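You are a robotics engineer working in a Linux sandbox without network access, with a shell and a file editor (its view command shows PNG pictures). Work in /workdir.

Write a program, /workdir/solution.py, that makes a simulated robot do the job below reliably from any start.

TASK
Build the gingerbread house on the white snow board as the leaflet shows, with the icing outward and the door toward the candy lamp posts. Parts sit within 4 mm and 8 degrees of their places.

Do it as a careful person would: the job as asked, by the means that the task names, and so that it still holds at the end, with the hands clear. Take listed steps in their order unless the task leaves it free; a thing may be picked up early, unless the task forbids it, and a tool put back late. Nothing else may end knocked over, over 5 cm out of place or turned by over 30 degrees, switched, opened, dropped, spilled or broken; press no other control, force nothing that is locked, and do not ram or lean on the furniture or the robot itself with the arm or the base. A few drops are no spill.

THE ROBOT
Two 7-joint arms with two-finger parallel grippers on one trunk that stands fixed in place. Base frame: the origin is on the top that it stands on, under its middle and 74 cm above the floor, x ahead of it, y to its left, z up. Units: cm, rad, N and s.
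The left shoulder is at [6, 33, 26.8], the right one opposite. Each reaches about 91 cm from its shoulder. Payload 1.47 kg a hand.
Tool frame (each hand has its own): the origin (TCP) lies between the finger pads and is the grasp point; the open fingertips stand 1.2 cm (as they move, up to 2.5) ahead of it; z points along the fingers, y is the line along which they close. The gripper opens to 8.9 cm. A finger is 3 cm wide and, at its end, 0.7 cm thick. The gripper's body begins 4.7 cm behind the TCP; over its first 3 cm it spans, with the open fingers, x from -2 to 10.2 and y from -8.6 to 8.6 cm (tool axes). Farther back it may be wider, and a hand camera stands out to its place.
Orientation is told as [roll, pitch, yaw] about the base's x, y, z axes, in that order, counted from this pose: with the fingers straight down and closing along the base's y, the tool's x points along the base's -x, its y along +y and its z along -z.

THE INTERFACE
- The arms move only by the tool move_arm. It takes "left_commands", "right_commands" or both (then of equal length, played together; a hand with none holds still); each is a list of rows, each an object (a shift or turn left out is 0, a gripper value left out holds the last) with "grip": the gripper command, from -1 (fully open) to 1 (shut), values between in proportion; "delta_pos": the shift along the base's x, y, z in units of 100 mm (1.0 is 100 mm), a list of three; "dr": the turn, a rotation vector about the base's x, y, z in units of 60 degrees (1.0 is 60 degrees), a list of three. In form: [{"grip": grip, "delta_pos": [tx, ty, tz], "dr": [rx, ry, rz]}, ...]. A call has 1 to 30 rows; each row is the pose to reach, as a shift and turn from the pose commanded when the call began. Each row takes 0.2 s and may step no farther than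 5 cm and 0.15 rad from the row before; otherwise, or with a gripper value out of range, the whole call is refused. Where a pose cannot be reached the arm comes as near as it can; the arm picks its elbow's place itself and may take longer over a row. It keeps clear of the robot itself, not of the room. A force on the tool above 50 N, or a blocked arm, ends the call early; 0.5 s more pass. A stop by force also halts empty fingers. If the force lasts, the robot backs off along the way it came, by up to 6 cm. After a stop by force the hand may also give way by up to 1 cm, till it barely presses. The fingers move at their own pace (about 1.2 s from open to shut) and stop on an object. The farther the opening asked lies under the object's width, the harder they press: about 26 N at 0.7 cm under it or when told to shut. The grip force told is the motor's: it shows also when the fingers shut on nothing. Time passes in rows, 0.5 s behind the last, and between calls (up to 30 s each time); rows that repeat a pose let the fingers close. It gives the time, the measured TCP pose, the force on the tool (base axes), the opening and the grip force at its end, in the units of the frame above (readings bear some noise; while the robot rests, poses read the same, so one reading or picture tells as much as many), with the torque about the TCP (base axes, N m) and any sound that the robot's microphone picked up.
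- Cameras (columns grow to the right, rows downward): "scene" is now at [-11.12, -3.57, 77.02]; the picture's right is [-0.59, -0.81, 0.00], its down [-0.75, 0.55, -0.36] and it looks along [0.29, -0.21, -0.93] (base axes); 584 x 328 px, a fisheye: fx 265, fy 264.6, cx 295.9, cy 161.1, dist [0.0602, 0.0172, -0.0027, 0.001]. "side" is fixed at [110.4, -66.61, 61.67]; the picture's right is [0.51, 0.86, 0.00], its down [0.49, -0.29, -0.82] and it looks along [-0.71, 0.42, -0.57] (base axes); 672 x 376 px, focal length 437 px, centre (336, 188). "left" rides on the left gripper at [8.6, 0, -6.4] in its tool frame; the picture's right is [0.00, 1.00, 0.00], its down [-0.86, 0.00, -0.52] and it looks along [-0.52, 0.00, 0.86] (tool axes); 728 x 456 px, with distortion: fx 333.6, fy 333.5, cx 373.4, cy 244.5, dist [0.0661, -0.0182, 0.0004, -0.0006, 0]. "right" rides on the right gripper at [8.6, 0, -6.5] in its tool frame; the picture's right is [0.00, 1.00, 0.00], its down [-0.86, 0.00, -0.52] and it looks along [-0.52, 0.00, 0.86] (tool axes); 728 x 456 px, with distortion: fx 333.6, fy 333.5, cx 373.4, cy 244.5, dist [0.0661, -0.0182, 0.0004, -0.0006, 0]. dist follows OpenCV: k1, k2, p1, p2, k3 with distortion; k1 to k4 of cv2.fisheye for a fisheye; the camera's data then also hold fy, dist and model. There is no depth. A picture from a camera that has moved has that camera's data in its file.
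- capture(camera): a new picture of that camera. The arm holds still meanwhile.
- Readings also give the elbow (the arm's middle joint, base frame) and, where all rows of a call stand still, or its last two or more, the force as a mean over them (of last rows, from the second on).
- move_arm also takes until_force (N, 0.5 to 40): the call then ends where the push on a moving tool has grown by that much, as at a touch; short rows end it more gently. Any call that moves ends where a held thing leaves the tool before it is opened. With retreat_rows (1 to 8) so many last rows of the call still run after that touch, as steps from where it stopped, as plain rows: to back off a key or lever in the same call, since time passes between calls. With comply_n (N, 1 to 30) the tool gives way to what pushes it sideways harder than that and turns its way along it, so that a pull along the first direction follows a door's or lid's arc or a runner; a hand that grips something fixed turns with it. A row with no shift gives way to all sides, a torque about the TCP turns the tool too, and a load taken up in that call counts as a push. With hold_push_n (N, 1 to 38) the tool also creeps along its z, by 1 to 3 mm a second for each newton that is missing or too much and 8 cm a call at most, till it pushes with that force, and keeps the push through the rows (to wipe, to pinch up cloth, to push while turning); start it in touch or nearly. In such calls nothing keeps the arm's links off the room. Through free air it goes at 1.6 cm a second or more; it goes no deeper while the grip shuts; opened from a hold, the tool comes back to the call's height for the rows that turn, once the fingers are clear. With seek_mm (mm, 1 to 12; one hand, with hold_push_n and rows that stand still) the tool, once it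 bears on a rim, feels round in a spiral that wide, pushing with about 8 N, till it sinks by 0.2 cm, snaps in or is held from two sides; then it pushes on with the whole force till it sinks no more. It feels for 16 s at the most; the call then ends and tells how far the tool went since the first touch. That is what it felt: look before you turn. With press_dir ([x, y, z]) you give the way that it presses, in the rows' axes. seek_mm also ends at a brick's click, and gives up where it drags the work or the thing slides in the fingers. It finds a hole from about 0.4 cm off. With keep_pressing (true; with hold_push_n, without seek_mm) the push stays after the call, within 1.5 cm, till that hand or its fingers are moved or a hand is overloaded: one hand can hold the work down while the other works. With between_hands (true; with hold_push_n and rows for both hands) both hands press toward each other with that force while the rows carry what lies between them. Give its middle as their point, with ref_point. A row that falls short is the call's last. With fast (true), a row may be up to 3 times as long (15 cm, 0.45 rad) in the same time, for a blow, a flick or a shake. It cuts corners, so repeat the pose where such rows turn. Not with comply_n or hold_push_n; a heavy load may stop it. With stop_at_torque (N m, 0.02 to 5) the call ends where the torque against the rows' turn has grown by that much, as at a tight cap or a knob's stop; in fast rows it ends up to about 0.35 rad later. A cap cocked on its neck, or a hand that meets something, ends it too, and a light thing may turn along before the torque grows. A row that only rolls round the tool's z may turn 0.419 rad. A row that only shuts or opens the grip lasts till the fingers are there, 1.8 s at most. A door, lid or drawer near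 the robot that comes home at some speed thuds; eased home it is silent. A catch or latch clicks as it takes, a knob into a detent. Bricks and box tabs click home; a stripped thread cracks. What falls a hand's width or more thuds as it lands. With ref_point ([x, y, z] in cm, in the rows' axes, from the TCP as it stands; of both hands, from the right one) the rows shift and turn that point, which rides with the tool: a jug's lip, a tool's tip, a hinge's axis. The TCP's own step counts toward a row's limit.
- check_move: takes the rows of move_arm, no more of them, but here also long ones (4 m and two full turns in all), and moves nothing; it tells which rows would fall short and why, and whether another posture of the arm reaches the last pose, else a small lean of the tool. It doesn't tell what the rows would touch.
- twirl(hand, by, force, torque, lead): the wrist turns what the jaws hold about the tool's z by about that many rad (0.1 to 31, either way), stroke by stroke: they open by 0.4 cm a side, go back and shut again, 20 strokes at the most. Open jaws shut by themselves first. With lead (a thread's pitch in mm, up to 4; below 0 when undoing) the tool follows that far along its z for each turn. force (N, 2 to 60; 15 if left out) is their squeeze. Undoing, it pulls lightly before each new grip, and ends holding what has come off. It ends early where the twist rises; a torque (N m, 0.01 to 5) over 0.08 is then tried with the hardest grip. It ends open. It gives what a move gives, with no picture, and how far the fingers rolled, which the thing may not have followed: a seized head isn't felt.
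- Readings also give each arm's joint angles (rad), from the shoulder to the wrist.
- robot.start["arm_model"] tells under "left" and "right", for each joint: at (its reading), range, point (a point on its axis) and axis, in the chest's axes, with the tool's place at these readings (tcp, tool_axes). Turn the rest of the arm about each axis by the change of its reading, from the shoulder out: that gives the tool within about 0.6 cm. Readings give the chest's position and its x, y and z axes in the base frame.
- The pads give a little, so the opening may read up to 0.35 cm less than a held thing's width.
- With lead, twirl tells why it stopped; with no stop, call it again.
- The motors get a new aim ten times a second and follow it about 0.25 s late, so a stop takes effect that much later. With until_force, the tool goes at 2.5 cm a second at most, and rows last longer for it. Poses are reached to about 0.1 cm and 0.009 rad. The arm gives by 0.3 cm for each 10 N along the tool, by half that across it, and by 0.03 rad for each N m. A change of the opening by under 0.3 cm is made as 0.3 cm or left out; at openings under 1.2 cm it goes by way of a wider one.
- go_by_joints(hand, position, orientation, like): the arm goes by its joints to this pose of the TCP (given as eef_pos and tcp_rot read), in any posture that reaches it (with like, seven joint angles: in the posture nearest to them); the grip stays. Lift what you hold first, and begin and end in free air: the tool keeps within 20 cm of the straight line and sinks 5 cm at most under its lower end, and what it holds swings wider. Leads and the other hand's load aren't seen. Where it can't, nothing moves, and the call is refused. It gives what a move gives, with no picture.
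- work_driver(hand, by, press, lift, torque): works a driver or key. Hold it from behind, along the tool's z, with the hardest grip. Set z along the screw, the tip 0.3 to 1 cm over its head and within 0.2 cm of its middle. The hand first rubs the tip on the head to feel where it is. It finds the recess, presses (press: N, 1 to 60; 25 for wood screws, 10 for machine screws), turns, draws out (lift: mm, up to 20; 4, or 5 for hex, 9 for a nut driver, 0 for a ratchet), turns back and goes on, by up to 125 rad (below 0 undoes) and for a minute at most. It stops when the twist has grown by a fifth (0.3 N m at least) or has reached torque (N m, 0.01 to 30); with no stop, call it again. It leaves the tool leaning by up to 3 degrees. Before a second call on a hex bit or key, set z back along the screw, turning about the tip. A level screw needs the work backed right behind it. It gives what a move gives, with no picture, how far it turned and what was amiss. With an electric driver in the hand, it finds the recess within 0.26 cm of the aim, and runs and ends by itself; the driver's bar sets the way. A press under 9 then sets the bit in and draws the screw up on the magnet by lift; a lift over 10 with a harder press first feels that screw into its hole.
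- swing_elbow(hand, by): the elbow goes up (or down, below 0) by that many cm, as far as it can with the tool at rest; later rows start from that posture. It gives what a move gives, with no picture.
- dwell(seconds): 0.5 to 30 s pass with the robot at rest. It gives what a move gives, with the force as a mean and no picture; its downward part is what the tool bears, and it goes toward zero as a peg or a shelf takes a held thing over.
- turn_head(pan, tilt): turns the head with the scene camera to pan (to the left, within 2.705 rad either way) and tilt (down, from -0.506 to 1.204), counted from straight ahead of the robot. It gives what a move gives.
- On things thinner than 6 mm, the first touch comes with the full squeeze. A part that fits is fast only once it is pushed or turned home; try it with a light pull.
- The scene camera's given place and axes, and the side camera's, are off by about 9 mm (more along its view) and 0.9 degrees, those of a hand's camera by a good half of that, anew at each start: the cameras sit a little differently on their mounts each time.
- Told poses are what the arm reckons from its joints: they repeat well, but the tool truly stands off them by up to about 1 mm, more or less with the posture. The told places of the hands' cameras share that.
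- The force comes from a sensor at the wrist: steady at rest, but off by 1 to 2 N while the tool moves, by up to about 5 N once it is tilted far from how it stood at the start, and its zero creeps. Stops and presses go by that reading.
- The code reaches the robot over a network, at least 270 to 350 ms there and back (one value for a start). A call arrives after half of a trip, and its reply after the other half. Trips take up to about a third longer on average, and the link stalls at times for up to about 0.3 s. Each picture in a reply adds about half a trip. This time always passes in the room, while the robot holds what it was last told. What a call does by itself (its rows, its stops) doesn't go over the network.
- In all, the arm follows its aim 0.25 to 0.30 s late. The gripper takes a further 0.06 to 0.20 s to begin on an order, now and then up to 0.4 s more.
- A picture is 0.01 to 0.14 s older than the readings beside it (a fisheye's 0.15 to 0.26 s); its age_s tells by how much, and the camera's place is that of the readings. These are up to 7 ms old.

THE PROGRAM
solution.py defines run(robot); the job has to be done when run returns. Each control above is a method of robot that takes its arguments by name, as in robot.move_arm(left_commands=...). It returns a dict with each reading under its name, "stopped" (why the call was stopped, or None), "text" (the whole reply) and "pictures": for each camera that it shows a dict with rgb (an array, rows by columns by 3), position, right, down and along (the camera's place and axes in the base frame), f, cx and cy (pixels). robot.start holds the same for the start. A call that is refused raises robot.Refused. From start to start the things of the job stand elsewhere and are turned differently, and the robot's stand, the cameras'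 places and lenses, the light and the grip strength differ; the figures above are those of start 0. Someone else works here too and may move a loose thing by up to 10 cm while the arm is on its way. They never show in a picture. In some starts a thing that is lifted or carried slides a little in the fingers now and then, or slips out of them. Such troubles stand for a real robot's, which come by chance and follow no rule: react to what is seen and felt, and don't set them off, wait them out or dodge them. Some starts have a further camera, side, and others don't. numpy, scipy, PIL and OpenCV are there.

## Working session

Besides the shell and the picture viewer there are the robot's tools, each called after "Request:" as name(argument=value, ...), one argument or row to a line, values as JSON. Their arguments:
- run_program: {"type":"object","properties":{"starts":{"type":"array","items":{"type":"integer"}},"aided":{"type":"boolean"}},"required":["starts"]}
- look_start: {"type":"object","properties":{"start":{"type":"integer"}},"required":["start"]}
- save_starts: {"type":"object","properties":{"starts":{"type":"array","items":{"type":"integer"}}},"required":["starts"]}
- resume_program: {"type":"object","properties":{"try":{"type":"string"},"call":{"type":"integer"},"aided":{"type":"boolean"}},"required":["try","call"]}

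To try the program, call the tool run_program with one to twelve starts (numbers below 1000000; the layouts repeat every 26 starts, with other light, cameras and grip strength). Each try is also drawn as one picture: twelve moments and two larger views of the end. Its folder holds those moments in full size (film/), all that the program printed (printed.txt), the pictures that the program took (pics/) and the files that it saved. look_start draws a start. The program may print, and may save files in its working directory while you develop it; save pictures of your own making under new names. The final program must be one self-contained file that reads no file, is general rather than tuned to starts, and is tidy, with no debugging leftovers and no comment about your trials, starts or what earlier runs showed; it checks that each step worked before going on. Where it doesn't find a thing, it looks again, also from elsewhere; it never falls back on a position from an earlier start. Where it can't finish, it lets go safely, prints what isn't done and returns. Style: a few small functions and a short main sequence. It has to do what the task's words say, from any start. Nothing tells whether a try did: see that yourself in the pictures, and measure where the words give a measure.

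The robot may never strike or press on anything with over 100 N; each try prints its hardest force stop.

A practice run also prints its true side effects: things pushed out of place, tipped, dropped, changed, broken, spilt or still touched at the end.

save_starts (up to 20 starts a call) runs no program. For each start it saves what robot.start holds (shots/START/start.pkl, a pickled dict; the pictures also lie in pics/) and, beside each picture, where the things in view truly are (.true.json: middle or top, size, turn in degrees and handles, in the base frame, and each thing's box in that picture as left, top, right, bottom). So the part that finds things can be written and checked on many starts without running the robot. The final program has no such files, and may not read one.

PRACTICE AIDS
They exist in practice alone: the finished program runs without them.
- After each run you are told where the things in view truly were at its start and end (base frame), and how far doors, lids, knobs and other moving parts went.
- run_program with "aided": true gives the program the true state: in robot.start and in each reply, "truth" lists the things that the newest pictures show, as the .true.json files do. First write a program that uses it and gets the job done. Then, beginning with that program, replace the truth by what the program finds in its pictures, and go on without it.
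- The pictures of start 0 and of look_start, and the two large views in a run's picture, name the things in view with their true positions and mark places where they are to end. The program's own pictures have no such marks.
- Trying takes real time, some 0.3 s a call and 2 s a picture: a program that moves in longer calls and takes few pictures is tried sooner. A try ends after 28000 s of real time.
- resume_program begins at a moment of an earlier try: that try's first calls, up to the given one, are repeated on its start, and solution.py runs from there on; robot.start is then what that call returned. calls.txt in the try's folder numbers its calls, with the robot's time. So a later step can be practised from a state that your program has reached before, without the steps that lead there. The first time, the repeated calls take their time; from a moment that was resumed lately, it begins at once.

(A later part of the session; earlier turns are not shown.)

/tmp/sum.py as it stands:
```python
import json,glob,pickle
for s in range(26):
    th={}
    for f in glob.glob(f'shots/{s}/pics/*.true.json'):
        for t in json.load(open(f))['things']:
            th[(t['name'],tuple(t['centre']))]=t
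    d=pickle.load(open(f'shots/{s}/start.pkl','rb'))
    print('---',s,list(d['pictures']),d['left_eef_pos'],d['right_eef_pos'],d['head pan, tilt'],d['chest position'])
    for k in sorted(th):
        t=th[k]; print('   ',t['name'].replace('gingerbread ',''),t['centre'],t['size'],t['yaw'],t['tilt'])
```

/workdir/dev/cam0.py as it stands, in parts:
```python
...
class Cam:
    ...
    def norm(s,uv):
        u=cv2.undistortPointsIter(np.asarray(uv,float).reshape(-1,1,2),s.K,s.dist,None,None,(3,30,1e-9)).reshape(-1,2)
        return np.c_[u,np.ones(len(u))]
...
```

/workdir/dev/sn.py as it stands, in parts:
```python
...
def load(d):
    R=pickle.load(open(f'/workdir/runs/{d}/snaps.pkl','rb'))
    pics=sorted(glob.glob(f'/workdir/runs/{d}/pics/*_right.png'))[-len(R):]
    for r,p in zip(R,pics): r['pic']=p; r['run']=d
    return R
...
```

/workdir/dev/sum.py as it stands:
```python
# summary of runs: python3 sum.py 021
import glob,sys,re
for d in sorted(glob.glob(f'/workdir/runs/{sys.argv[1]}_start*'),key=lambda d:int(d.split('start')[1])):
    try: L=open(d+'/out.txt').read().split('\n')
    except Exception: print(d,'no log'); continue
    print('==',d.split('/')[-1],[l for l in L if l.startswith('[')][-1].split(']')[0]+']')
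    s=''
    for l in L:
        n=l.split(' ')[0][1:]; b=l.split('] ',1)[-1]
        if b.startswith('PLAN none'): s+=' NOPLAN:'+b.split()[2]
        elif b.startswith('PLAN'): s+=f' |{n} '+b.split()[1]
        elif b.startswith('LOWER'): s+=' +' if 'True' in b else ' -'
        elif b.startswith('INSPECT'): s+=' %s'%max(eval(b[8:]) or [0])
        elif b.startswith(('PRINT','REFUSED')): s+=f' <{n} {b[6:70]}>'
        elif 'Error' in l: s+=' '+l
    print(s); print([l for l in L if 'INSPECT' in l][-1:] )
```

Request:
run_program(
  starts=[588,589,590,591,592,593,594,595,596,597,598,599],
  aided=true,
)

```text
start 588: the program ran to its end; ended at 788 s after 334 calls; force stops 0; side effects: none; picture: runs/038_start588/film.png
truly, at the start (base frame, cm): white snow board middle [48.3, -17.3, 1.2], turned -5.0 degrees; gingerbread window gable middle [23.5, -6.8, 6.5], turned 0.0 degrees; gingerbread door gable middle [23.5, -12.4, 6.5], turned 0.0 degrees; gingerbread side wall middle [23.5, -18.0, 4.2], turned 0.0 degrees; gingerbread side wall middle [23.5, -23.6, 4.2], turned 0.0 degrees; gingerbread roof middle [72.7, -8.8, 2.3], turned 91.0 degrees; gingerbread roof middle [72.8, -20.4, 2.3], turned 91.0 degrees; peppermint ridge stick middle [72.9, -29.4, 2.3], turned 91.0 degrees; candy lamp post middle [14.1, -20.2, 2.8], turned -137.0 degrees; candy lamp post middle [31.7, -24.5, 3.8], turned -127.0 degrees; iced fir cookie middle [23.5, -29.2, 4.4], turned 0.0 degrees; gingerbread leaflet middle [45.2, 12.1, 13.3], turned 0.0 degrees; gingerbread rack middle [23.5, -18.0, 1.2], turned 0.0 degrees
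truly, at the end (base frame, cm): white snow board middle [48.3, -17.3, 1.2], turned -5.0 degrees; gingerbread window gable middle [49.1, -9.4, 6.7], turned 175.0 degrees; gingerbread door gable middle [48.0, -20.3, 6.7], turned -5.0 degrees; gingerbread side wall middle [53.7, -15.2, 4.4], turned 85.0 degrees; gingerbread side wall middle [43.4, -14.3, 4.4], turned -95.0 degrees; gingerbread roof middle [44.4, -14.5, 10.7], turned 175.0 degrees; gingerbread roof middle [52.7, -15.1, 10.7], turned -5.0 degrees; peppermint ridge stick middle [48.6, -14.7, 13.1], turned 175.0 degrees; candy lamp post middle [44.8, -24.8, 4.0], turned 84.0 degrees; candy lamp post middle [50.4, -25.3, 4.0], turned 111.0 degrees; iced fir cookie middle [55.7, -25.2, 4.6], turned -5.0 degrees; gingerbread rack middle [23.5, -18.0, 1.2], turned 0.0 degrees; gingerbread leaflet middle [45.2, 12.1, 13.3], turned 0.0 degrees; roof board middle [72.8, -18.2, 1.1], turned 1.0 degrees
The house is built.

start 589: the program ran to its end; ended at 891 s after 374 calls; force stops 0; side effects: none; picture: runs/038_start589/film.png
truly, at the start (base frame, cm): white snow board middle [50.6, -22.2, 1.2], turned -1.0 degrees; gingerbread window gable middle [23.5, -6.8, 6.5], turned 0.0 degrees; gingerbread door gable middle [23.5, -12.4, 6.5], turned 0.0 degrees; gingerbread side wall middle [23.5, -18.0, 4.2], turned 0.0 degrees; gingerbread side wall middle [23.5, -23.6, 4.2], turned 0.0 degrees; gingerbread roof middle [72.5, -8.6, 2.3], turned 90.0 degrees; gingerbread roof middle [72.5, -20.2, 2.3], turned 90.0 degrees; peppermint ridge stick middle [72.5, -29.2, 2.3], turned 90.0 degrees; candy lamp post middle [17.4, -20.8, 3.8], turned -100.0 degrees; candy lamp post middle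 [34.0, -19.1, 2.8], turned -148.0 degrees; iced fir cookie middle [23.5, -29.2, 4.4], turned 0.0 degrees; gingerbread leaflet middle [50.4, 11.7, 13.3], turned 5.0 degrees; gingerbread rack middle [23.5, -18.0, 1.2], turned 0.0 degrees
truly, at the end (base frame, cm): white snow board middle [50.2, -22.2, 1.2], turned -1.0 degrees; gingerbread window gable middle [50.4, -14.3, 6.7], turned 179.0 degrees; gingerbread door gable middle [50.2, -25.2, 6.7], turned -1.0 degrees; gingerbread side wall middle [55.5, -19.9, 4.4], turned 89.0 degrees; gingerbread side wall middle [45.2, -19.6, 4.4], turned -91.0 degrees; gingerbread roof middle [54.5, -19.8, 10.7], turned -1.0 degrees; gingerbread roof middle [46.2, -19.6, 10.7], turned 179.0 degrees; peppermint ridge stick middle [50.3, -19.8, 13.1], turned 179.0 degrees; candy lamp post middle [47.2, -29.9, 4.0], turned 108.0 degrees; candy lamp post middle [52.9, -30.1, 4.0], turned 88.0 degrees; iced fir cookie middle [58.1, -29.6, 4.6], turned -1.0 degrees; gingerbread rack middle [23.5, -18.0, 1.2], turned 0.0 degrees; roof board middle [72.5, -18.0, 1.1], turned 0.0 degrees; gingerbread leaflet middle [50.4, 11.7, 13.3], turned 5.0 degrees
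The house is built.

start 590: the program ran to its end; ended at 844 s after 357 calls; force stops 0; side effects: none; picture: runs/038_start590/film.png
truly, at the start (base frame, cm): white snow board middle [47.8, -19.9, 1.2], turned 7.0 degrees; gingerbread window gable middle [23.6, -6.7, 6.5], turned 1.0 degrees; gingerbread door gable middle [23.7, -12.3, 6.5], turned 1.0 degrees; gingerbread side wall middle [23.7, -17.8, 4.2], turned 1.0 degrees; gingerbread side wall middle [23.8, -23.4, 4.2], turned 1.0 degrees; gingerbread roof middle [73.7, -9.3, 2.3], turned 90.0 degrees; gingerbread roof middle [73.8, -20.9, 2.3], turned 90.0 degrees; peppermint ridge stick middle [73.9, -29.9, 2.3], turned 90.0 degrees; candy lamp post middle [19.7, -33.3, 2.8], turned 72.0 degrees; candy lamp post middle [31.5, -23.4, 3.8], turned 117.0 degrees; iced fir cookie middle [23.9, -29.0, 4.4], turned 1.0 degrees; gingerbread leaflet middle [48.7, 10.0, 13.3], turned -4.0 degrees; gingerbread rack middle [23.7, -17.8, 1.2], turned 1.0 degrees
truly, at the end (base frame, cm): white snow board middle [47.6, -19.8, 1.2], turned 7.0 degrees; gingerbread window gable middle [46.7, -11.9, 6.7], turned -173.0 degrees; gingerbread door gable middle [48.0, -22.9, 6.7], turned 7.0 degrees; gingerbread side wall middle [52.4, -16.7, 4.4], turned 97.0 degrees; gingerbread side wall middle [42.2, -17.8, 4.4], turned -83.0 degrees; gingerbread roof middle [51.4, -16.9, 10.7], turned 7.0 degrees; gingerbread roof middle [43.2, -17.9, 10.7], turned -173.0 degrees; peppermint ridge stick middle [47.3, -17.2, 13.1], turned -173.0 degrees; candy lamp post middle [45.7, -27.9, 4.0], turned 31.0 degrees; candy lamp post middle [51.3, -27.2, 4.0], turned -23.0 degrees; iced fir cookie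 middle [56.4, -26.0, 4.6], turned 7.0 degrees; gingerbread rack middle [23.7, -17.8, 1.2], turned 1.0 degrees; gingerbread leaflet middle [48.7, 10.0, 13.3], turned -4.0 degrees; roof board middle [73.8, -18.7, 1.1], turned 0.0 degrees
right roof: stopped in row 7 (right hand): the held thing left the tool; the commanded pose is now the measured one
The house is built.

start 591: the program ran to its end; ended at 777 s after 330 calls; force stops 0; side effects: none; picture: runs/038_start591/film.png
truly, at the start (base frame, cm): white snow board middle [47.7, -23.8, 1.2], turned 2.0 degrees; gingerbread window gable middle [25.0, -7.6, 6.5], turned -4.0 degrees; gingerbread door gable middle [24.6, -13.2, 6.5], turned -4.0 degrees; gingerbread side wall middle [24.3, -18.8, 4.2], turned -4.0 degrees; gingerbread side wall middle [23.9, -24.4, 4.2], turned -4.0 degrees; gingerbread roof middle [72.5, -8.6, 2.3], turned 90.0 degrees; gingerbread roof middle [72.5, -20.2, 2.3], turned 90.0 degrees; peppermint ridge stick middle [72.5, -29.2, 2.3], turned 90.0 degrees; candy lamp post middle [17.4, -20.9, 3.8], turned 114.0 degrees; candy lamp post middle [28.5, -21.9, 3.8], turned 145.0 degrees; iced fir cookie middle [23.5, -30.0, 4.4], turned -4.0 degrees; gingerbread leaflet middle [41.7, 11.9, 13.3], turned 13.0 degrees; gingerbread rack middle [24.3, -18.8, 1.2], turned -4.0 degrees
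truly, at the end (base frame, cm): white snow board middle [47.4, -23.9, 1.2], turned 2.0 degrees; gingerbread window gable middle [47.2, -15.9, 6.7], turned -179.0 degrees; gingerbread door gable middle [47.5, -26.8, 6.7], turned 2.0 degrees; gingerbread side wall middle [52.4, -21.2, 4.4], turned 92.0 degrees; gingerbread side wall middle [42.2, -21.7, 4.4], turned -88.0 degrees; gingerbread roof middle [51.5, -21.2, 10.7], turned 1.0 degrees; gingerbread roof middle [43.2, -21.5, 10.7], turned -179.0 degrees; peppermint ridge stick middle [47.4, -21.4, 13.1], turned -179.0 degrees; candy lamp post middle [44.8, -31.8, 4.0], turned -13.0 degrees; candy lamp post middle [50.4, -31.6, 4.0], turned 51.0 degrees; iced fir cookie middle [55.6, -30.9, 4.6], turned 1.0 degrees; gingerbread rack middle [24.3, -18.8, 1.2], turned -4.0 degrees; gingerbread leaflet middle [41.7, 11.9, 13.3], turned 13.0 degrees; roof board middle [72.5, -18.0, 1.1], turned 0.0 degrees
The house is built.

start 592: the program ran to its end; ended at 790 s after 328 calls; force stops 0; side effects: none; picture: runs/038_start592/film.png
truly, at the start (base frame, cm): white snow board middle [49.4, -20.7, 1.2], turned 3.0 degrees; gingerbread window gable middle [23.5, -6.8, 6.5], turned 0.0 degrees; gingerbread door gable middle [23.5, -12.4, 6.5], turned 0.0 degrees; gingerbread side wall middle [23.5, -18.0, 4.2], turned 0.0 degrees; gingerbread side wall middle [23.5, -23.6, 4.2], turned 0.0 degrees; gingerbread roof middle [74.7, -8.9, 2.3], turned 91.0 degrees; gingerbread roof middle [75.0, -20.5, 2.3], turned 91.0 degrees; peppermint ridge stick middle [75.2, -29.5, 2.3], turned 91.0 degrees; candy lamp post middle [15.7, -17.9, 3.8], turned -73.0 degrees; candy lamp post middle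 [33.4, -21.4, 2.8], turned 175.0 degrees; iced fir cookie middle [23.5, -29.2, 4.4], turned 0.0 degrees; gingerbread leaflet middle [45.0, 10.1, 13.3], turned 5.0 degrees; gingerbread rack middle [23.5, -18.0, 1.2], turned 0.0 degrees
truly, at the end (base frame, cm): white snow board middle [49.2, -20.7, 1.2], turned 3.0 degrees; gingerbread window gable middle [48.7, -12.8, 6.7], turned -177.0 degrees; gingerbread door gable middle [49.3, -23.7, 6.7], turned 4.0 degrees; gingerbread side wall middle [54.2, -17.9, 4.4], turned 93.0 degrees; gingerbread side wall middle [43.9, -18.7, 4.4], turned -87.0 degrees; gingerbread roof middle [53.2, -18.0, 10.7], turned 3.0 degrees; gingerbread roof middle [44.9, -18.4, 10.7], turned -177.0 degrees; peppermint ridge stick middle [49.1, -18.3, 13.1], turned -177.0 degrees; candy lamp post middle [46.7, -28.6, 4.0], turned 117.0 degrees; candy lamp post middle [52.3, -28.4, 4.0], turned 27.0 degrees; iced fir cookie middle [57.5, -27.5, 4.6], turned 3.0 degrees; gingerbread rack middle [23.5, -18.0, 1.2], turned 0.0 degrees; gingerbread leaflet middle [45.0, 10.1, 13.3], turned 5.0 degrees; roof board middle [74.9, -18.3, 1.1], turned 1.0 degrees
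The house is built.

start 593: the program ran to its end; ended at 787 s after 335 calls; force stops 0; side effects: none; picture: runs/038_start593/film.png
truly, at the start (base frame, cm): white snow board middle [48.7, -24.9, 1.2], turned 2.0 degrees; gingerbread window gable middle [23.8, -7.6, 6.5], turned 0.0 degrees; gingerbread door gable middle [23.8, -13.2, 6.5], turned 0.0 degrees; gingerbread side wall middle [23.8, -18.8, 4.2], turned 0.0 degrees; gingerbread side wall middle [23.8, -24.4, 4.2], turned 0.0 degrees; gingerbread roof middle [80.7, -4.7, 2.3], turned -152.0 degrees; gingerbread roof middle [72.5, -20.2, 2.3], turned 90.0 degrees; peppermint ridge stick middle [72.5, -29.2, 2.3], turned 90.0 degrees; candy lamp post middle [21.7, -33.1, 2.8], turned 126.0 degrees; candy lamp post middle [32.2, -19.0, 3.8], turned 72.0 degrees; iced fir cookie middle [23.8, -30.0, 4.4], turned 0.0 degrees; gingerbread leaflet middle [40.5, 11.1, 13.3], turned 0.0 degrees; gingerbread rack middle [23.8, -18.8, 1.2], turned 0.0 degrees; roof board middle [72.5, -18.0, 1.1], turned 0.0 degrees
truly, at the end (base frame, cm): white snow board middle [48.6, -24.9, 1.2], turned 2.0 degrees; gingerbread window gable middle [48.4, -17.0, 6.7], turned -178.0 degrees; gingerbread door gable middle [48.7, -27.8, 6.7], turned 2.0 degrees; gingerbread side wall middle [43.4, -22.5, 4.4], turned -88.0 degrees; gingerbread side wall middle [53.7, -22.3, 4.4], turned 92.0 degrees; gingerbread roof middle [52.7, -22.3, 10.7], turned -178.0 degrees; gingerbread roof middle [44.4, -22.5, 10.7], turned -178.0 degrees; peppermint ridge stick middle [48.6, -22.4, 13.1], turned -178.0 degrees; candy lamp post middle [46.0, -32.8, 4.0], turned 119.0 degrees; candy lamp post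 middle [51.6, -32.6, 4.0], turned -61.0 degrees; iced fir cookie middle [56.9, -31.8, 4.6], turned 1.0 degrees; gingerbread rack middle [23.8, -18.8, 1.2], turned 0.0 degrees; gingerbread leaflet middle [40.5, 11.1, 13.3], turned 0.0 degrees; roof board middle [72.5, -18.0, 1.1], turned 0.0 degrees
The house is built.

start 594: the program ran to its end; ended at 777 s after 330 calls; force stops 0; side effects: none; picture: runs/038_start594/film.png
truly, at the start (base frame, cm): white snow board middle [46.9, -17.3, 1.2], turned -2.0 degrees; gingerbread window gable middle [24.6, -7.1, 6.5], turned 0.0 degrees; gingerbread door gable middle [24.6, -12.7, 6.5], turned 0.0 degrees; gingerbread side wall middle [24.6, -18.3, 4.2], turned 0.0 degrees; gingerbread side wall middle [24.6, -23.9, 4.2], turned 0.0 degrees; gingerbread roof middle [72.5, -8.6, 2.3], turned 90.0 degrees; gingerbread roof middle [72.5, -20.2, 2.3], turned 90.0 degrees; peppermint ridge stick middle [72.5, -29.2, 2.3], turned 90.0 degrees; candy lamp post middle [13.7, -18.1, 2.8], turned -96.0 degrees; candy lamp post middle [29.8, -27.4, 3.8], turned -36.0 degrees; iced fir cookie middle [24.6, -29.5, 4.4], turned 0.0 degrees; gingerbread leaflet middle [50.7, 12.0, 13.3], turned -3.0 degrees; gingerbread rack middle [24.6, -18.3, 1.2], turned 0.0 degrees; roof board middle [72.5, -18.0, 1.1], turned 0.0 degrees
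truly, at the end (base frame, cm): white snow board middle [47.0, -17.3, 1.2], turned -2.0 degrees; gingerbread window gable middle [47.3, -9.3, 6.7], turned 178.0 degrees; gingerbread door gable middle [46.9, -20.2, 6.7], turned -2.0 degrees; gingerbread side wall middle [52.3, -15.0, 4.4], turned 88.0 degrees; gingerbread side wall middle [41.9, -14.7, 4.4], turned -92.0 degrees; gingerbread roof middle [51.2, -14.9, 10.7], turned -2.0 degrees; gingerbread roof middle [42.9, -14.6, 10.7], turned 178.0 degrees; peppermint ridge stick middle [47.1, -14.8, 13.1], turned 178.0 degrees; candy lamp post middle [43.9, -25.0, 4.0], turned 111.0 degrees; candy lamp post middle [49.5, -25.2, 4.0], turned -163.0 degrees; iced fir cookie middle [54.7, -24.8, 4.6], turned -2.0 degrees; gingerbread rack middle [24.6, -18.3, 1.2], turned 0.0 degrees; roof board middle [72.5, -18.0, 1.1], turned 0.0 degrees; gingerbread leaflet middle [50.7, 12.0, 13.3], turned -3.0 degrees
The house is built.

start 595: the program ran to its end; ended at 795 s after 331 calls; force stops 0; side effects: none; picture: runs/038_start595/film.png
truly, at the start (base frame, cm): white snow board middle [47.8, -19.2, 1.2], turned -16.0 degrees; gingerbread window gable middle [23.5, -6.8, 6.5], turned 0.0 degrees; gingerbread door gable middle [23.5, -12.4, 6.5], turned 0.0 degrees; gingerbread side wall middle [23.5, -18.0, 4.2], turned 0.0 degrees; gingerbread side wall middle [23.5, -23.6, 4.2], turned 0.0 degrees; gingerbread roof middle [75.8, -9.9, 2.3], turned 85.0 degrees; gingerbread roof middle [74.8, -21.5, 2.3], turned 85.0 degrees; peppermint ridge stick middle [73.9, -30.4, 2.3], turned 85.0 degrees; candy lamp post middle [11.0, -24.2, 2.8], turned -53.0 degrees; candy lamp post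 middle [29.3, -26.8, 3.8], turned -14.0 degrees; iced fir cookie middle [23.5, -29.2, 4.4], turned 0.0 degrees; gingerbread leaflet middle [46.9, 10.6, 13.3], turned 1.0 degrees; gingerbread rack middle [23.5, -18.0, 1.2], turned 0.0 degrees
truly, at the end (base frame, cm): white snow board middle [47.8, -19.2, 1.2], turned -16.0 degrees; gingerbread window gable middle [50.0, -11.6, 6.7], turned 164.0 degrees; gingerbread door gable middle [47.0, -22.0, 6.7], turned -16.0 degrees; gingerbread side wall middle [53.5, -18.2, 4.4], turned 74.0 degrees; gingerbread side wall middle [43.6, -15.4, 4.4], turned -106.0 degrees; gingerbread roof middle [52.5, -18.0, 10.7], turned -16.0 degrees; gingerbread roof middle [44.6, -15.6, 10.7], turned 164.0 degrees; peppermint ridge stick middle [48.5, -16.8, 13.1], turned 164.0 degrees; candy lamp post middle [43.0, -25.9, 4.0], turned 154.0 degrees; candy lamp post middle [48.4, -27.5, 4.0], turned -164.0 degrees; iced fir cookie middle [53.6, -28.3, 4.6], turned -16.0 degrees; gingerbread rack middle [23.5, -18.0, 1.2], turned 0.0 degrees; gingerbread leaflet middle [46.9, 10.6, 13.3], turned 1.0 degrees; roof board middle [75.0, -19.3, 1.1], turned -5.0 degrees
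The house is built.

start 596: the program ran to its end; ended at 1049 s after 437 calls; force stops 0; side effects: none; picture: runs/038_start596/film.png
truly, at the start (base frame, cm): white snow board middle [51.3, -20.4, 1.2], turned -3.0 degrees; gingerbread window gable middle [23.5, -6.8, 6.5], turned 0.0 degrees; gingerbread door gable middle [23.5, -12.4, 6.5], turned 0.0 degrees; gingerbread side wall middle [23.5, -18.0, 4.2], turned 0.0 degrees; gingerbread side wall middle [23.5, -23.6, 4.2], turned 0.0 degrees; gingerbread roof middle [76.2, -9.6, 2.3], turned 86.0 degrees; gingerbread roof middle [75.4, -21.2, 2.3], turned 86.0 degrees; peppermint ridge stick middle [74.7, -30.2, 2.3], turned 86.0 degrees; candy lamp post middle [12.0, -18.3, 2.8], turned 75.0 degrees; candy lamp post middle [34.8, -25.0, 0.7], turned 88.0 degrees; iced fir cookie middle [23.5, -29.2, 4.4], turned 0.0 degrees; gingerbread leaflet middle [37.6, 9.9, 13.3], turned -1.0 degrees; gingerbread rack middle [23.5, -18.0, 1.2], turned 0.0 degrees
truly, at the end (base frame, cm): white snow board middle [51.1, -20.4, 1.2], turned -3.0 degrees; gingerbread window gable middle [51.5, -12.4, 6.7], turned 177.0 degrees; gingerbread door gable middle [50.9, -23.4, 6.7], turned -3.0 degrees; gingerbread side wall middle [56.4, -18.1, 4.4], turned 87.0 degrees; gingerbread side wall middle [46.1, -17.8, 4.4], turned -93.0 degrees; gingerbread roof middle [55.4, -18.1, 10.7], turned -3.0 degrees; gingerbread roof middle [47.1, -17.7, 10.7], turned 177.0 degrees; peppermint ridge stick middle [51.2, -17.9, 13.1], turned 177.0 degrees; candy lamp post middle [47.8, -28.0, 4.0], turned -85.0 degrees; candy lamp post middle [53.5, -28.4, 4.0], turned -101.0 degrees; iced fir cookie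 middle [58.7, -28.0, 4.6], turned -3.0 degrees; gingerbread rack middle [23.5, -18.0, 1.2], turned 0.0 degrees; gingerbread leaflet middle [37.6, 9.9, 13.3], turned -1.0 degrees; roof board middle [75.5, -19.0, 1.1], turned -4.0 degrees
The house is built.

start 597: the program ran to its end; ended at 777 s after 339 calls; force stops 0; side effects: none; picture: runs/038_start597/film.png
truly, at the start (base frame, cm): white snow board middle [48.3, -21.8, 1.2], turned 5.0 degrees; gingerbread window gable middle [23.5, -6.8, 6.5], turned 0.0 degrees; gingerbread door gable middle [23.5, -12.4, 6.5], turned 0.0 degrees; gingerbread side wall middle [23.5, -18.0, 4.2], turned 0.0 degrees; gingerbread side wall middle [23.5, -23.6, 4.2], turned 0.0 degrees; gingerbread roof middle [72.5, -8.6, 2.3], turned 90.0 degrees; gingerbread roof middle [72.5, -20.2, 2.3], turned 90.0 degrees; peppermint ridge stick middle [72.5, -29.2, 2.3], turned 90.0 degrees; candy lamp post middle [14.0, -15.5, 2.8], turned -122.0 degrees; candy lamp post middle [30.1, -29.8, 3.8], turned 0.0 degrees; iced fir cookie middle [23.5, -29.2, 4.4], turned 0.0 degrees; gingerbread leaflet middle [41.6, 11.8, 13.3], turned -8.0 degrees; gingerbread rack middle [23.5, -18.0, 1.2], turned 0.0 degrees; roof board middle [72.5, -18.0, 1.1], turned 0.0 degrees
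truly, at the end (base frame, cm): white snow board middle [48.2, -21.9, 1.2], turned 5.0 degrees; gingerbread window gable middle [47.6, -14.0, 6.7], turned -175.0 degrees; gingerbread door gable middle [48.5, -24.8, 6.7], turned 5.0 degrees; gingerbread side wall middle [53.1, -19.0, 4.4], turned 94.0 degrees; gingerbread side wall middle [42.9, -19.9, 4.4], turned -85.0 degrees; gingerbread roof middle [52.1, -19.0, 10.7], turned 5.0 degrees; gingerbread roof middle [43.9, -19.7, 10.7], turned -175.0 degrees; peppermint ridge stick middle [48.0, -19.4, 13.1], turned -175.0 degrees; candy lamp post middle [46.0, -29.9, 4.0], turned 102.0 degrees; candy lamp post middle [51.6, -29.4, 4.0], turned -50.0 degrees; iced fir cookie middle [56.8, -28.4, 4.6], turned 5.0 degrees; gingerbread rack middle [23.5, -18.0, 1.2], turned 0.0 degrees; gingerbread leaflet middle [41.6, 11.8, 13.3], turned -8.0 degrees; roof board middle [72.5, -18.0, 1.1], turned 0.0 degrees
The house is built.

start 598: the program ran to its end; ended at 1062 s after 438 calls; force stops 0; side effects: none; picture: runs/038_start598/film.png
truly, at the start (base frame, cm): white snow board middle [50.2, -19.8, 1.2], turned -14.0 degrees; gingerbread window gable middle [23.5, -6.8, 6.5], turned 0.0 degrees; gingerbread door gable middle [23.5, -12.4, 6.5], turned 0.0 degrees; gingerbread side wall middle [23.5, -18.0, 4.2], turned 0.0 degrees; gingerbread side wall middle [23.5, -23.6, 4.2], turned 0.0 degrees; gingerbread roof middle [75.9, -10.2, 2.3], turned 86.0 degrees; gingerbread roof middle [75.2, -21.7, 2.3], turned 86.0 degrees; peppermint ridge stick middle [74.6, -30.7, 2.3], turned 86.0 degrees; candy lamp post middle [22.4, -33.2, 2.8], turned -145.0 degrees; candy lamp post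 middle [34.7, -24.9, 1.1], turned 130.0 degrees; iced fir cookie middle [23.5, -29.2, 4.4], turned 0.0 degrees; gingerbread leaflet middle [50.8, 10.9, 13.3], turned 5.0 degrees; gingerbread rack middle [23.5, -18.0, 1.2], turned 0.0 degrees; roof board middle [75.3, -19.5, 1.1], turned -4.0 degrees
truly, at the end (base frame, cm): white snow board middle [49.9, -19.7, 1.2], turned -14.0 degrees; gingerbread window gable middle [51.9, -12.0, 6.7], turned 165.0 degrees; gingerbread door gable middle [49.2, -22.6, 6.7], turned -14.0 degrees; gingerbread side wall middle [55.6, -18.5, 4.4], turned 76.0 degrees; gingerbread side wall middle [45.6, -15.9, 4.4], turned -105.0 degrees; gingerbread roof middle [54.5, -18.4, 10.7], turned -14.0 degrees; gingerbread roof middle [46.5, -16.2, 10.7], turned 166.0 degrees; peppermint ridge stick middle [50.6, -17.2, 13.1], turned 166.0 degrees; candy lamp post middle [45.3, -26.6, 4.0], turned 143.0 degrees; candy lamp post middle [50.7, -28.0, 4.0], turned -70.0 degrees; iced fir cookie middle [55.9, -28.6, 4.6], turned -14.0 degrees; gingerbread rack middle [23.5, -18.0, 1.2], turned 0.0 degrees; gingerbread leaflet middle [50.8, 10.9, 13.3], turned 5.0 degrees; roof board middle [75.3, -19.5, 1.1], turned -4.0 degrees
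The house is built.

start 599: the program ran to its end; ended at 767 s after 332 calls; force stops 0; side effects: none; picture: runs/038_start599/film.png
truly, at the start (base frame, cm): white snow board middle [50.2, -21.2, 1.2], turned -2.0 degrees; gingerbread window gable middle [23.5, -6.8, 6.5], turned 0.0 degrees; gingerbread door gable middle [23.5, -12.4, 6.5], turned 0.0 degrees; gingerbread side wall middle [23.5, -18.0, 4.2], turned 0.0 degrees; gingerbread side wall middle [23.5, -23.6, 4.2], turned 0.0 degrees; gingerbread roof middle [72.5, -8.6, 2.3], turned 90.0 degrees; gingerbread roof middle [72.5, -20.2, 2.3], turned 90.0 degrees; peppermint ridge stick middle [72.5, -29.2, 2.3], turned 90.0 degrees; candy lamp post middle [11.4, -24.1, 2.8], turned 49.0 degrees; candy lamp post middle [29.6, -26.6, 3.8], turned 14.0 degrees; iced fir cookie middle [23.5, -29.2, 4.4], turned 0.0 degrees; gingerbread leaflet middle [42.4, 11.7, 13.3], turned 2.0 degrees; gingerbread rack middle [23.5, -18.0, 1.2], turned 0.0 degrees; roof board middle [72.5, -18.0, 1.1], turned 0.0 degrees
truly, at the end (base frame, cm): white snow board middle [50.0, -21.2, 1.2], turned -2.0 degrees; gingerbread window gable middle [50.4, -13.3, 6.7], turned 178.0 degrees; gingerbread door gable middle [49.9, -24.1, 6.7], turned -2.0 degrees; gingerbread side wall middle [55.4, -18.9, 4.4], turned 88.0 degrees; gingerbread side wall middle [45.1, -18.5, 4.4], turned -93.0 degrees; gingerbread roof middle [54.3, -18.9, 10.7], turned -2.0 degrees; gingerbread roof middle [46.0, -18.6, 10.7], turned 178.0 degrees; peppermint ridge stick middle [50.2, -18.8, 13.1], turned 178.0 degrees; candy lamp post middle [46.9, -28.9, 4.0], turned -77.0 degrees; candy lamp post middle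 [52.5, -29.2, 4.0], turned -70.0 degrees; iced fir cookie middle [57.8, -28.7, 4.6], turned -3.0 degrees; gingerbread rack middle [23.5, -18.0, 1.2], turned 0.0 degrees; gingerbread leaflet middle [42.4, 11.7, 13.3], turned 2.0 degrees; roof board middle [72.5, -18.0, 1.1], turned 0.0 degrees
The house is built.
```

```bash
cd /workdir/dev; cat > chk.py <<'EOF'
# checks the last truth of aided runs against the places: python3 chk.py 038
import glob,sys,pickle,numpy as np
P={'window gable':[(0,7.93,6.7,180)],'door gable':[(0,-2.93,6.7,0)],'side wall':[(5.14,2.5,4.4,90),(-5.14,2.5,4.4,-90)],'gingerbread roof':[(4.15,2.5,10.7,0),(-4.15,2.5,10.7,0)],
 'stick':[(0,2.5,13.1,0)],'lamp':[(2.8,-7.8,4,None),(-2.8,-7.8,4,None)],'fir':[(8,-7.2,4.6,0)]}
def check(T):
    b=[t for t in T if 'snow' in t['name']][-1]; a=np.radians(b['yaw']); R=np.array([[np.cos(a),np.sin(a)],[-np.sin(a),np.cos(a)]]); out=[]
    for k,places in P.items():
        for x,y,z,yaw in places:
            c=[(np.linalg.norm([*(R@(np.array(t['centre'][:2])-b['centre'][:2])-(x,y)),t['centre'][2]-z]),t) for t in T if k in t['name']]
            if not c: out.append(k[:4]+'?'); continue
            d,t=min(c,key=lambda c:c[0]); m=360 if 'wall' in k or 'gable' in k else 180
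            e=0 if yaw is None else (t['yaw']-b['yaw']-yaw+m/2)%m-m/2
            out.append(f'{d*10:.0f}mm/{abs(e):.0f}'+('!!' if d>.35 or abs(e)>6 else ''))
    return ' '.join(out)
if __name__=='__main__':
  for d in sorted(glob.glob(f'/workdir/runs/{sys.argv[1]}_start*')):
    R=pickle.load(open(d+'/snaps.pkl','rb')); print(d[-12:],check([t for r in R[-3:] for t in r['truth']]))
EOF
python3 chk.py 038; python3 sum.py 038 | grep -v INSPECT | cut -c1-330
```

```text
038_start588 1mm/0 1mm/0 1mm/0 1mm/0 1mm/0 1mm/0 1mm/0 0mm/0 0mm/0 1mm/0
038_start589 1mm/0 1mm/0 2mm/0 1mm/0 1mm/0 1mm/0 1mm/0 1mm/0 1mm/0 1mm/0
038_start590 1mm/0 2mm/0 0mm/0 1mm/0 1mm/0 1mm/0 1mm/0 0mm/0 1mm/0 0mm/0
038_start591 1mm/1 0mm/0 1mm/0 1mm/0 1mm/1 1mm/1 1mm/1 1mm/0 1mm/0 1mm/1
038_start592 1mm/0 1mm/1 0mm/0 2mm/0 0mm/0 0mm/0 1mm/0 1mm/0 1mm/0 1mm/0
038_start593 1mm/0 0mm/0 1mm/0 1mm/0 1mm/0 1mm/0 1mm/0 1mm/0 1mm/0 1mm/1
038_start594 1mm/0 0mm/0 1mm/0 1mm/0 1mm/0 1mm/0 0mm/0 0mm/0 0mm/0 1mm/0
038_start595 0mm/0 0mm/0 1mm/0 1mm/0 1mm/0 1mm/0 0mm/0 1mm/0 0mm/0 1mm/0
038_start596 1mm/0 1mm/0 1mm/0 2mm/0 0mm/0 0mm/0 0mm/0 1mm/0 1mm/0 0mm/0
038_start597 1mm/0 0mm/0 0mm/1 1mm/0 1mm/0 1mm/0 0mm/0 1mm/0 1mm/0 0mm/0
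038_start598 1mm/1 1mm/0 1mm/0 2mm/1 1mm/0 1mm/0 1mm/0 1mm/0 0mm/0 0mm/0
038_start599 1mm/0 0mm/0 2mm/0 2mm/1 1mm/0 1mm/0 1mm/0 1mm/0 0mm/0 1mm/1
== 038_start588 [334 788s]
 |23 window + 0.21 |60 door + 0.21 |92 side + 0.25 |124 side + 0.26 |156 roof + 0.31 |184 roof + 0.22 |213 stick + 0.35 |240 lamp + 0.31 |272 lamp + 0.43 |304 fir + 0.36 <334 The house is built.>
== 038_start589 [374 891s]
 |23 window + 0.05 |59 door + 0.15 |92 side + 0.15 |123 side + 0.14 |155 roof + 0.16 |183 roof + 0.15 |212 stick + 0.19 |239 lamp + 0.17 |273 lamp - - - + 0.33 |345 fir + 0.26 <374 The house is built.>
== 038_start590 [357 844s]
 |23 window + 0.18 |59 door + 0.14 |91 side + 0.47 |123 side + 0.47 |154 roof + 0.46 |182 roof <191 right roof: stopped in row 7 (right hand): the held thing left t> |212 roof + 0.32 |241 stick + 0.52 |268 lamp + 0.51 |300 lamp + 0.83 |331 fir + 0.54 <357 The house is built.>
== 038_start591 [330 777s]
 |23 window + 0.19 |59 door + 0.2 |92 side + 0.48 |123 side + 0.41 |155 roof + 0.34 |183 roof + 0.22 |212 stick + 0.24 |239 lamp + 0.21 |271 lamp + 0.27 |304 fir + 0.28 <330 The house is built.>
== 038_start592 [328 790s]
 |23 window + 0.07 |59 door + 0.13 |90 side + 0.22 |121 side + 0.45 |151 roof + 0.23 |180 roof + 0.18 |209 stick + 0.23 |236 lamp + 0.19 |268 lamp + 0.28 |301 fir + 0.38 <328 The house is built.>
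== 038_start593 [335 787s]
 |23 window + 0.14 |59 door + 0.14 |93 side + 0.13 |126 side + 0.14 |157 roof + 0.17 |185 roof + 0.17 |213 stick + 0.21 |241 lamp + 0.17 |274 lamp + 0.25 |305 fir + 0.3 <335 The house is built.>
== 038_start594 [330 777s]
 |23 window + 0.22 |59 door + 0.21 |92 side + 0.26 |123 side + 0.26 |155 roof + 0.3 |183 roof + 0.19 |212 stick + 0.28 |239 lamp + 0.32 |271 lamp + 0.3 |304 fir + 0.35 <330 The house is built.>
== 038_start595 [331 795s]
 |23 window + 0.17 |60 door + 0.18 |93 side + 0.18 |124 side + 0.18 |155 roof + 0.18 |182 roof + 0.21 |211 stick + 0.23 |237 lamp + 0.22 |269 lamp + 0.19 |302 fir + 0.24 <331 The house is built.>
== 038_start596 [437 1049s]
 |23 window + 0.3 |61 door + 0.32 |95 side + 0.35 |126 side + 0.35 |158 roof + 0.36 |187 roof + 0.36 |216 stick + 0.38 NOPLAN:lamp NOPLAN:lamp |263 fallen |315 fallen |349 lamp + 0.29 |379 lamp + 0.29 |411 fir + 0.31 <437 The house is built.>
== 038_start597 [339 777s]
 |23 window + 0.2 |60 door + 0.2 |92 side + 0.27 |123 side + 0.29 |153 roof + 0.23 |181 roof + 0.17 |210 stick + 0.18 |237 lamp + 0.26 |267 lamp - + 0.18 |312 fir + 0.19 <339 The house is built.>
== 038_start598 [438 1061s]
 |23 window + 0.16 |59 door + 0.15 |92 side + 0.22 |124 side + 0.28 |155 roof + 0.2 |184 roof + 0.21 |214 stick + 0.27 NOPLAN:lamp NOPLAN:lamp |260 fallen |314 fallen |349 lamp + 0.29 |378 lamp + 0.38 |408 fir + 0.33 <438 The house is built.>
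== 038_start599 [332 766s]
 |23 window + 0.15 |59 door + 0.15 |92 side + 0.18 |124 side + 0.23 |155 roof + 0.27 |184 roof + 0.15 |213 stick + 0.18 |240 lamp + 0.38 |271 lamp + 0.33 |303 fir + 0.19 <332 The house is built.>
```

Request:
resume_program(
  try="038_start588",
  call=333,
  aided=true,
)

```text
start 588: the program ran to its end; ended at 2404 s after 626 calls; force stops 0; side effects: none; picture: runs/039_start588/film.png
truly, at the start (base frame, cm): white snow board middle [48.3, -17.3, 1.2], turned -5.0 degrees; gingerbread window gable middle [23.5, -6.8, 6.5], turned 0.0 degrees; gingerbread door gable middle [23.5, -12.4, 6.5], turned 0.0 degrees; gingerbread side wall middle [23.5, -18.0, 4.2], turned 0.0 degrees; gingerbread side wall middle [23.5, -23.6, 4.2], turned 0.0 degrees; gingerbread roof middle [72.7, -8.8, 2.3], turned 91.0 degrees; gingerbread roof middle [72.8, -20.4, 2.3], turned 91.0 degrees; peppermint ridge stick middle [72.9, -29.4, 2.3], turned 91.0 degrees; candy lamp post middle [14.1, -20.2, 2.8], turned -137.0 degrees; candy lamp post middle [31.7, -24.5, 3.8], turned -127.0 degrees; iced fir cookie middle [23.5, -29.2, 4.4], turned 0.0 degrees; gingerbread leaflet middle [45.2, 12.1, 13.3], turned 0.0 degrees; gingerbread rack middle [23.5, -18.0, 1.2], turned 0.0 degrees
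truly, at the end (base frame, cm): white snow board middle [48.3, -17.3, 1.2], turned -5.0 degrees; gingerbread window gable middle [49.1, -9.3, 6.7], turned 175.0 degrees; gingerbread door gable middle [48.1, -20.2, 6.7], turned -5.0 degrees; gingerbread side wall middle [53.7, -15.2, 4.4], turned 85.0 degrees; gingerbread side wall middle [43.5, -14.3, 4.4], turned -95.0 degrees; gingerbread roof middle [52.7, -15.1, 10.7], turned -5.0 degrees; gingerbread roof middle [44.5, -14.4, 10.7], turned 175.0 degrees; peppermint ridge stick middle [72.9, -29.4, 2.3], turned 91.0 degrees; candy lamp post middle [44.8, -24.8, 4.0], turned 84.0 degrees; candy lamp post middle [50.4, -25.3, 4.0], turned 111.0 degrees; iced fir cookie middle [55.7, -25.2, 4.6], turned -5.0 degrees; gingerbread rack middle [23.5, -18.0, 1.2], turned 0.0 degrees; gingerbread leaflet middle [45.2, 12.1, 13.3], turned 0.0 degrees; roof board middle [72.8, -18.2, 1.1], turned 1.0 degrees
Not done: right wall, ridge stick
```

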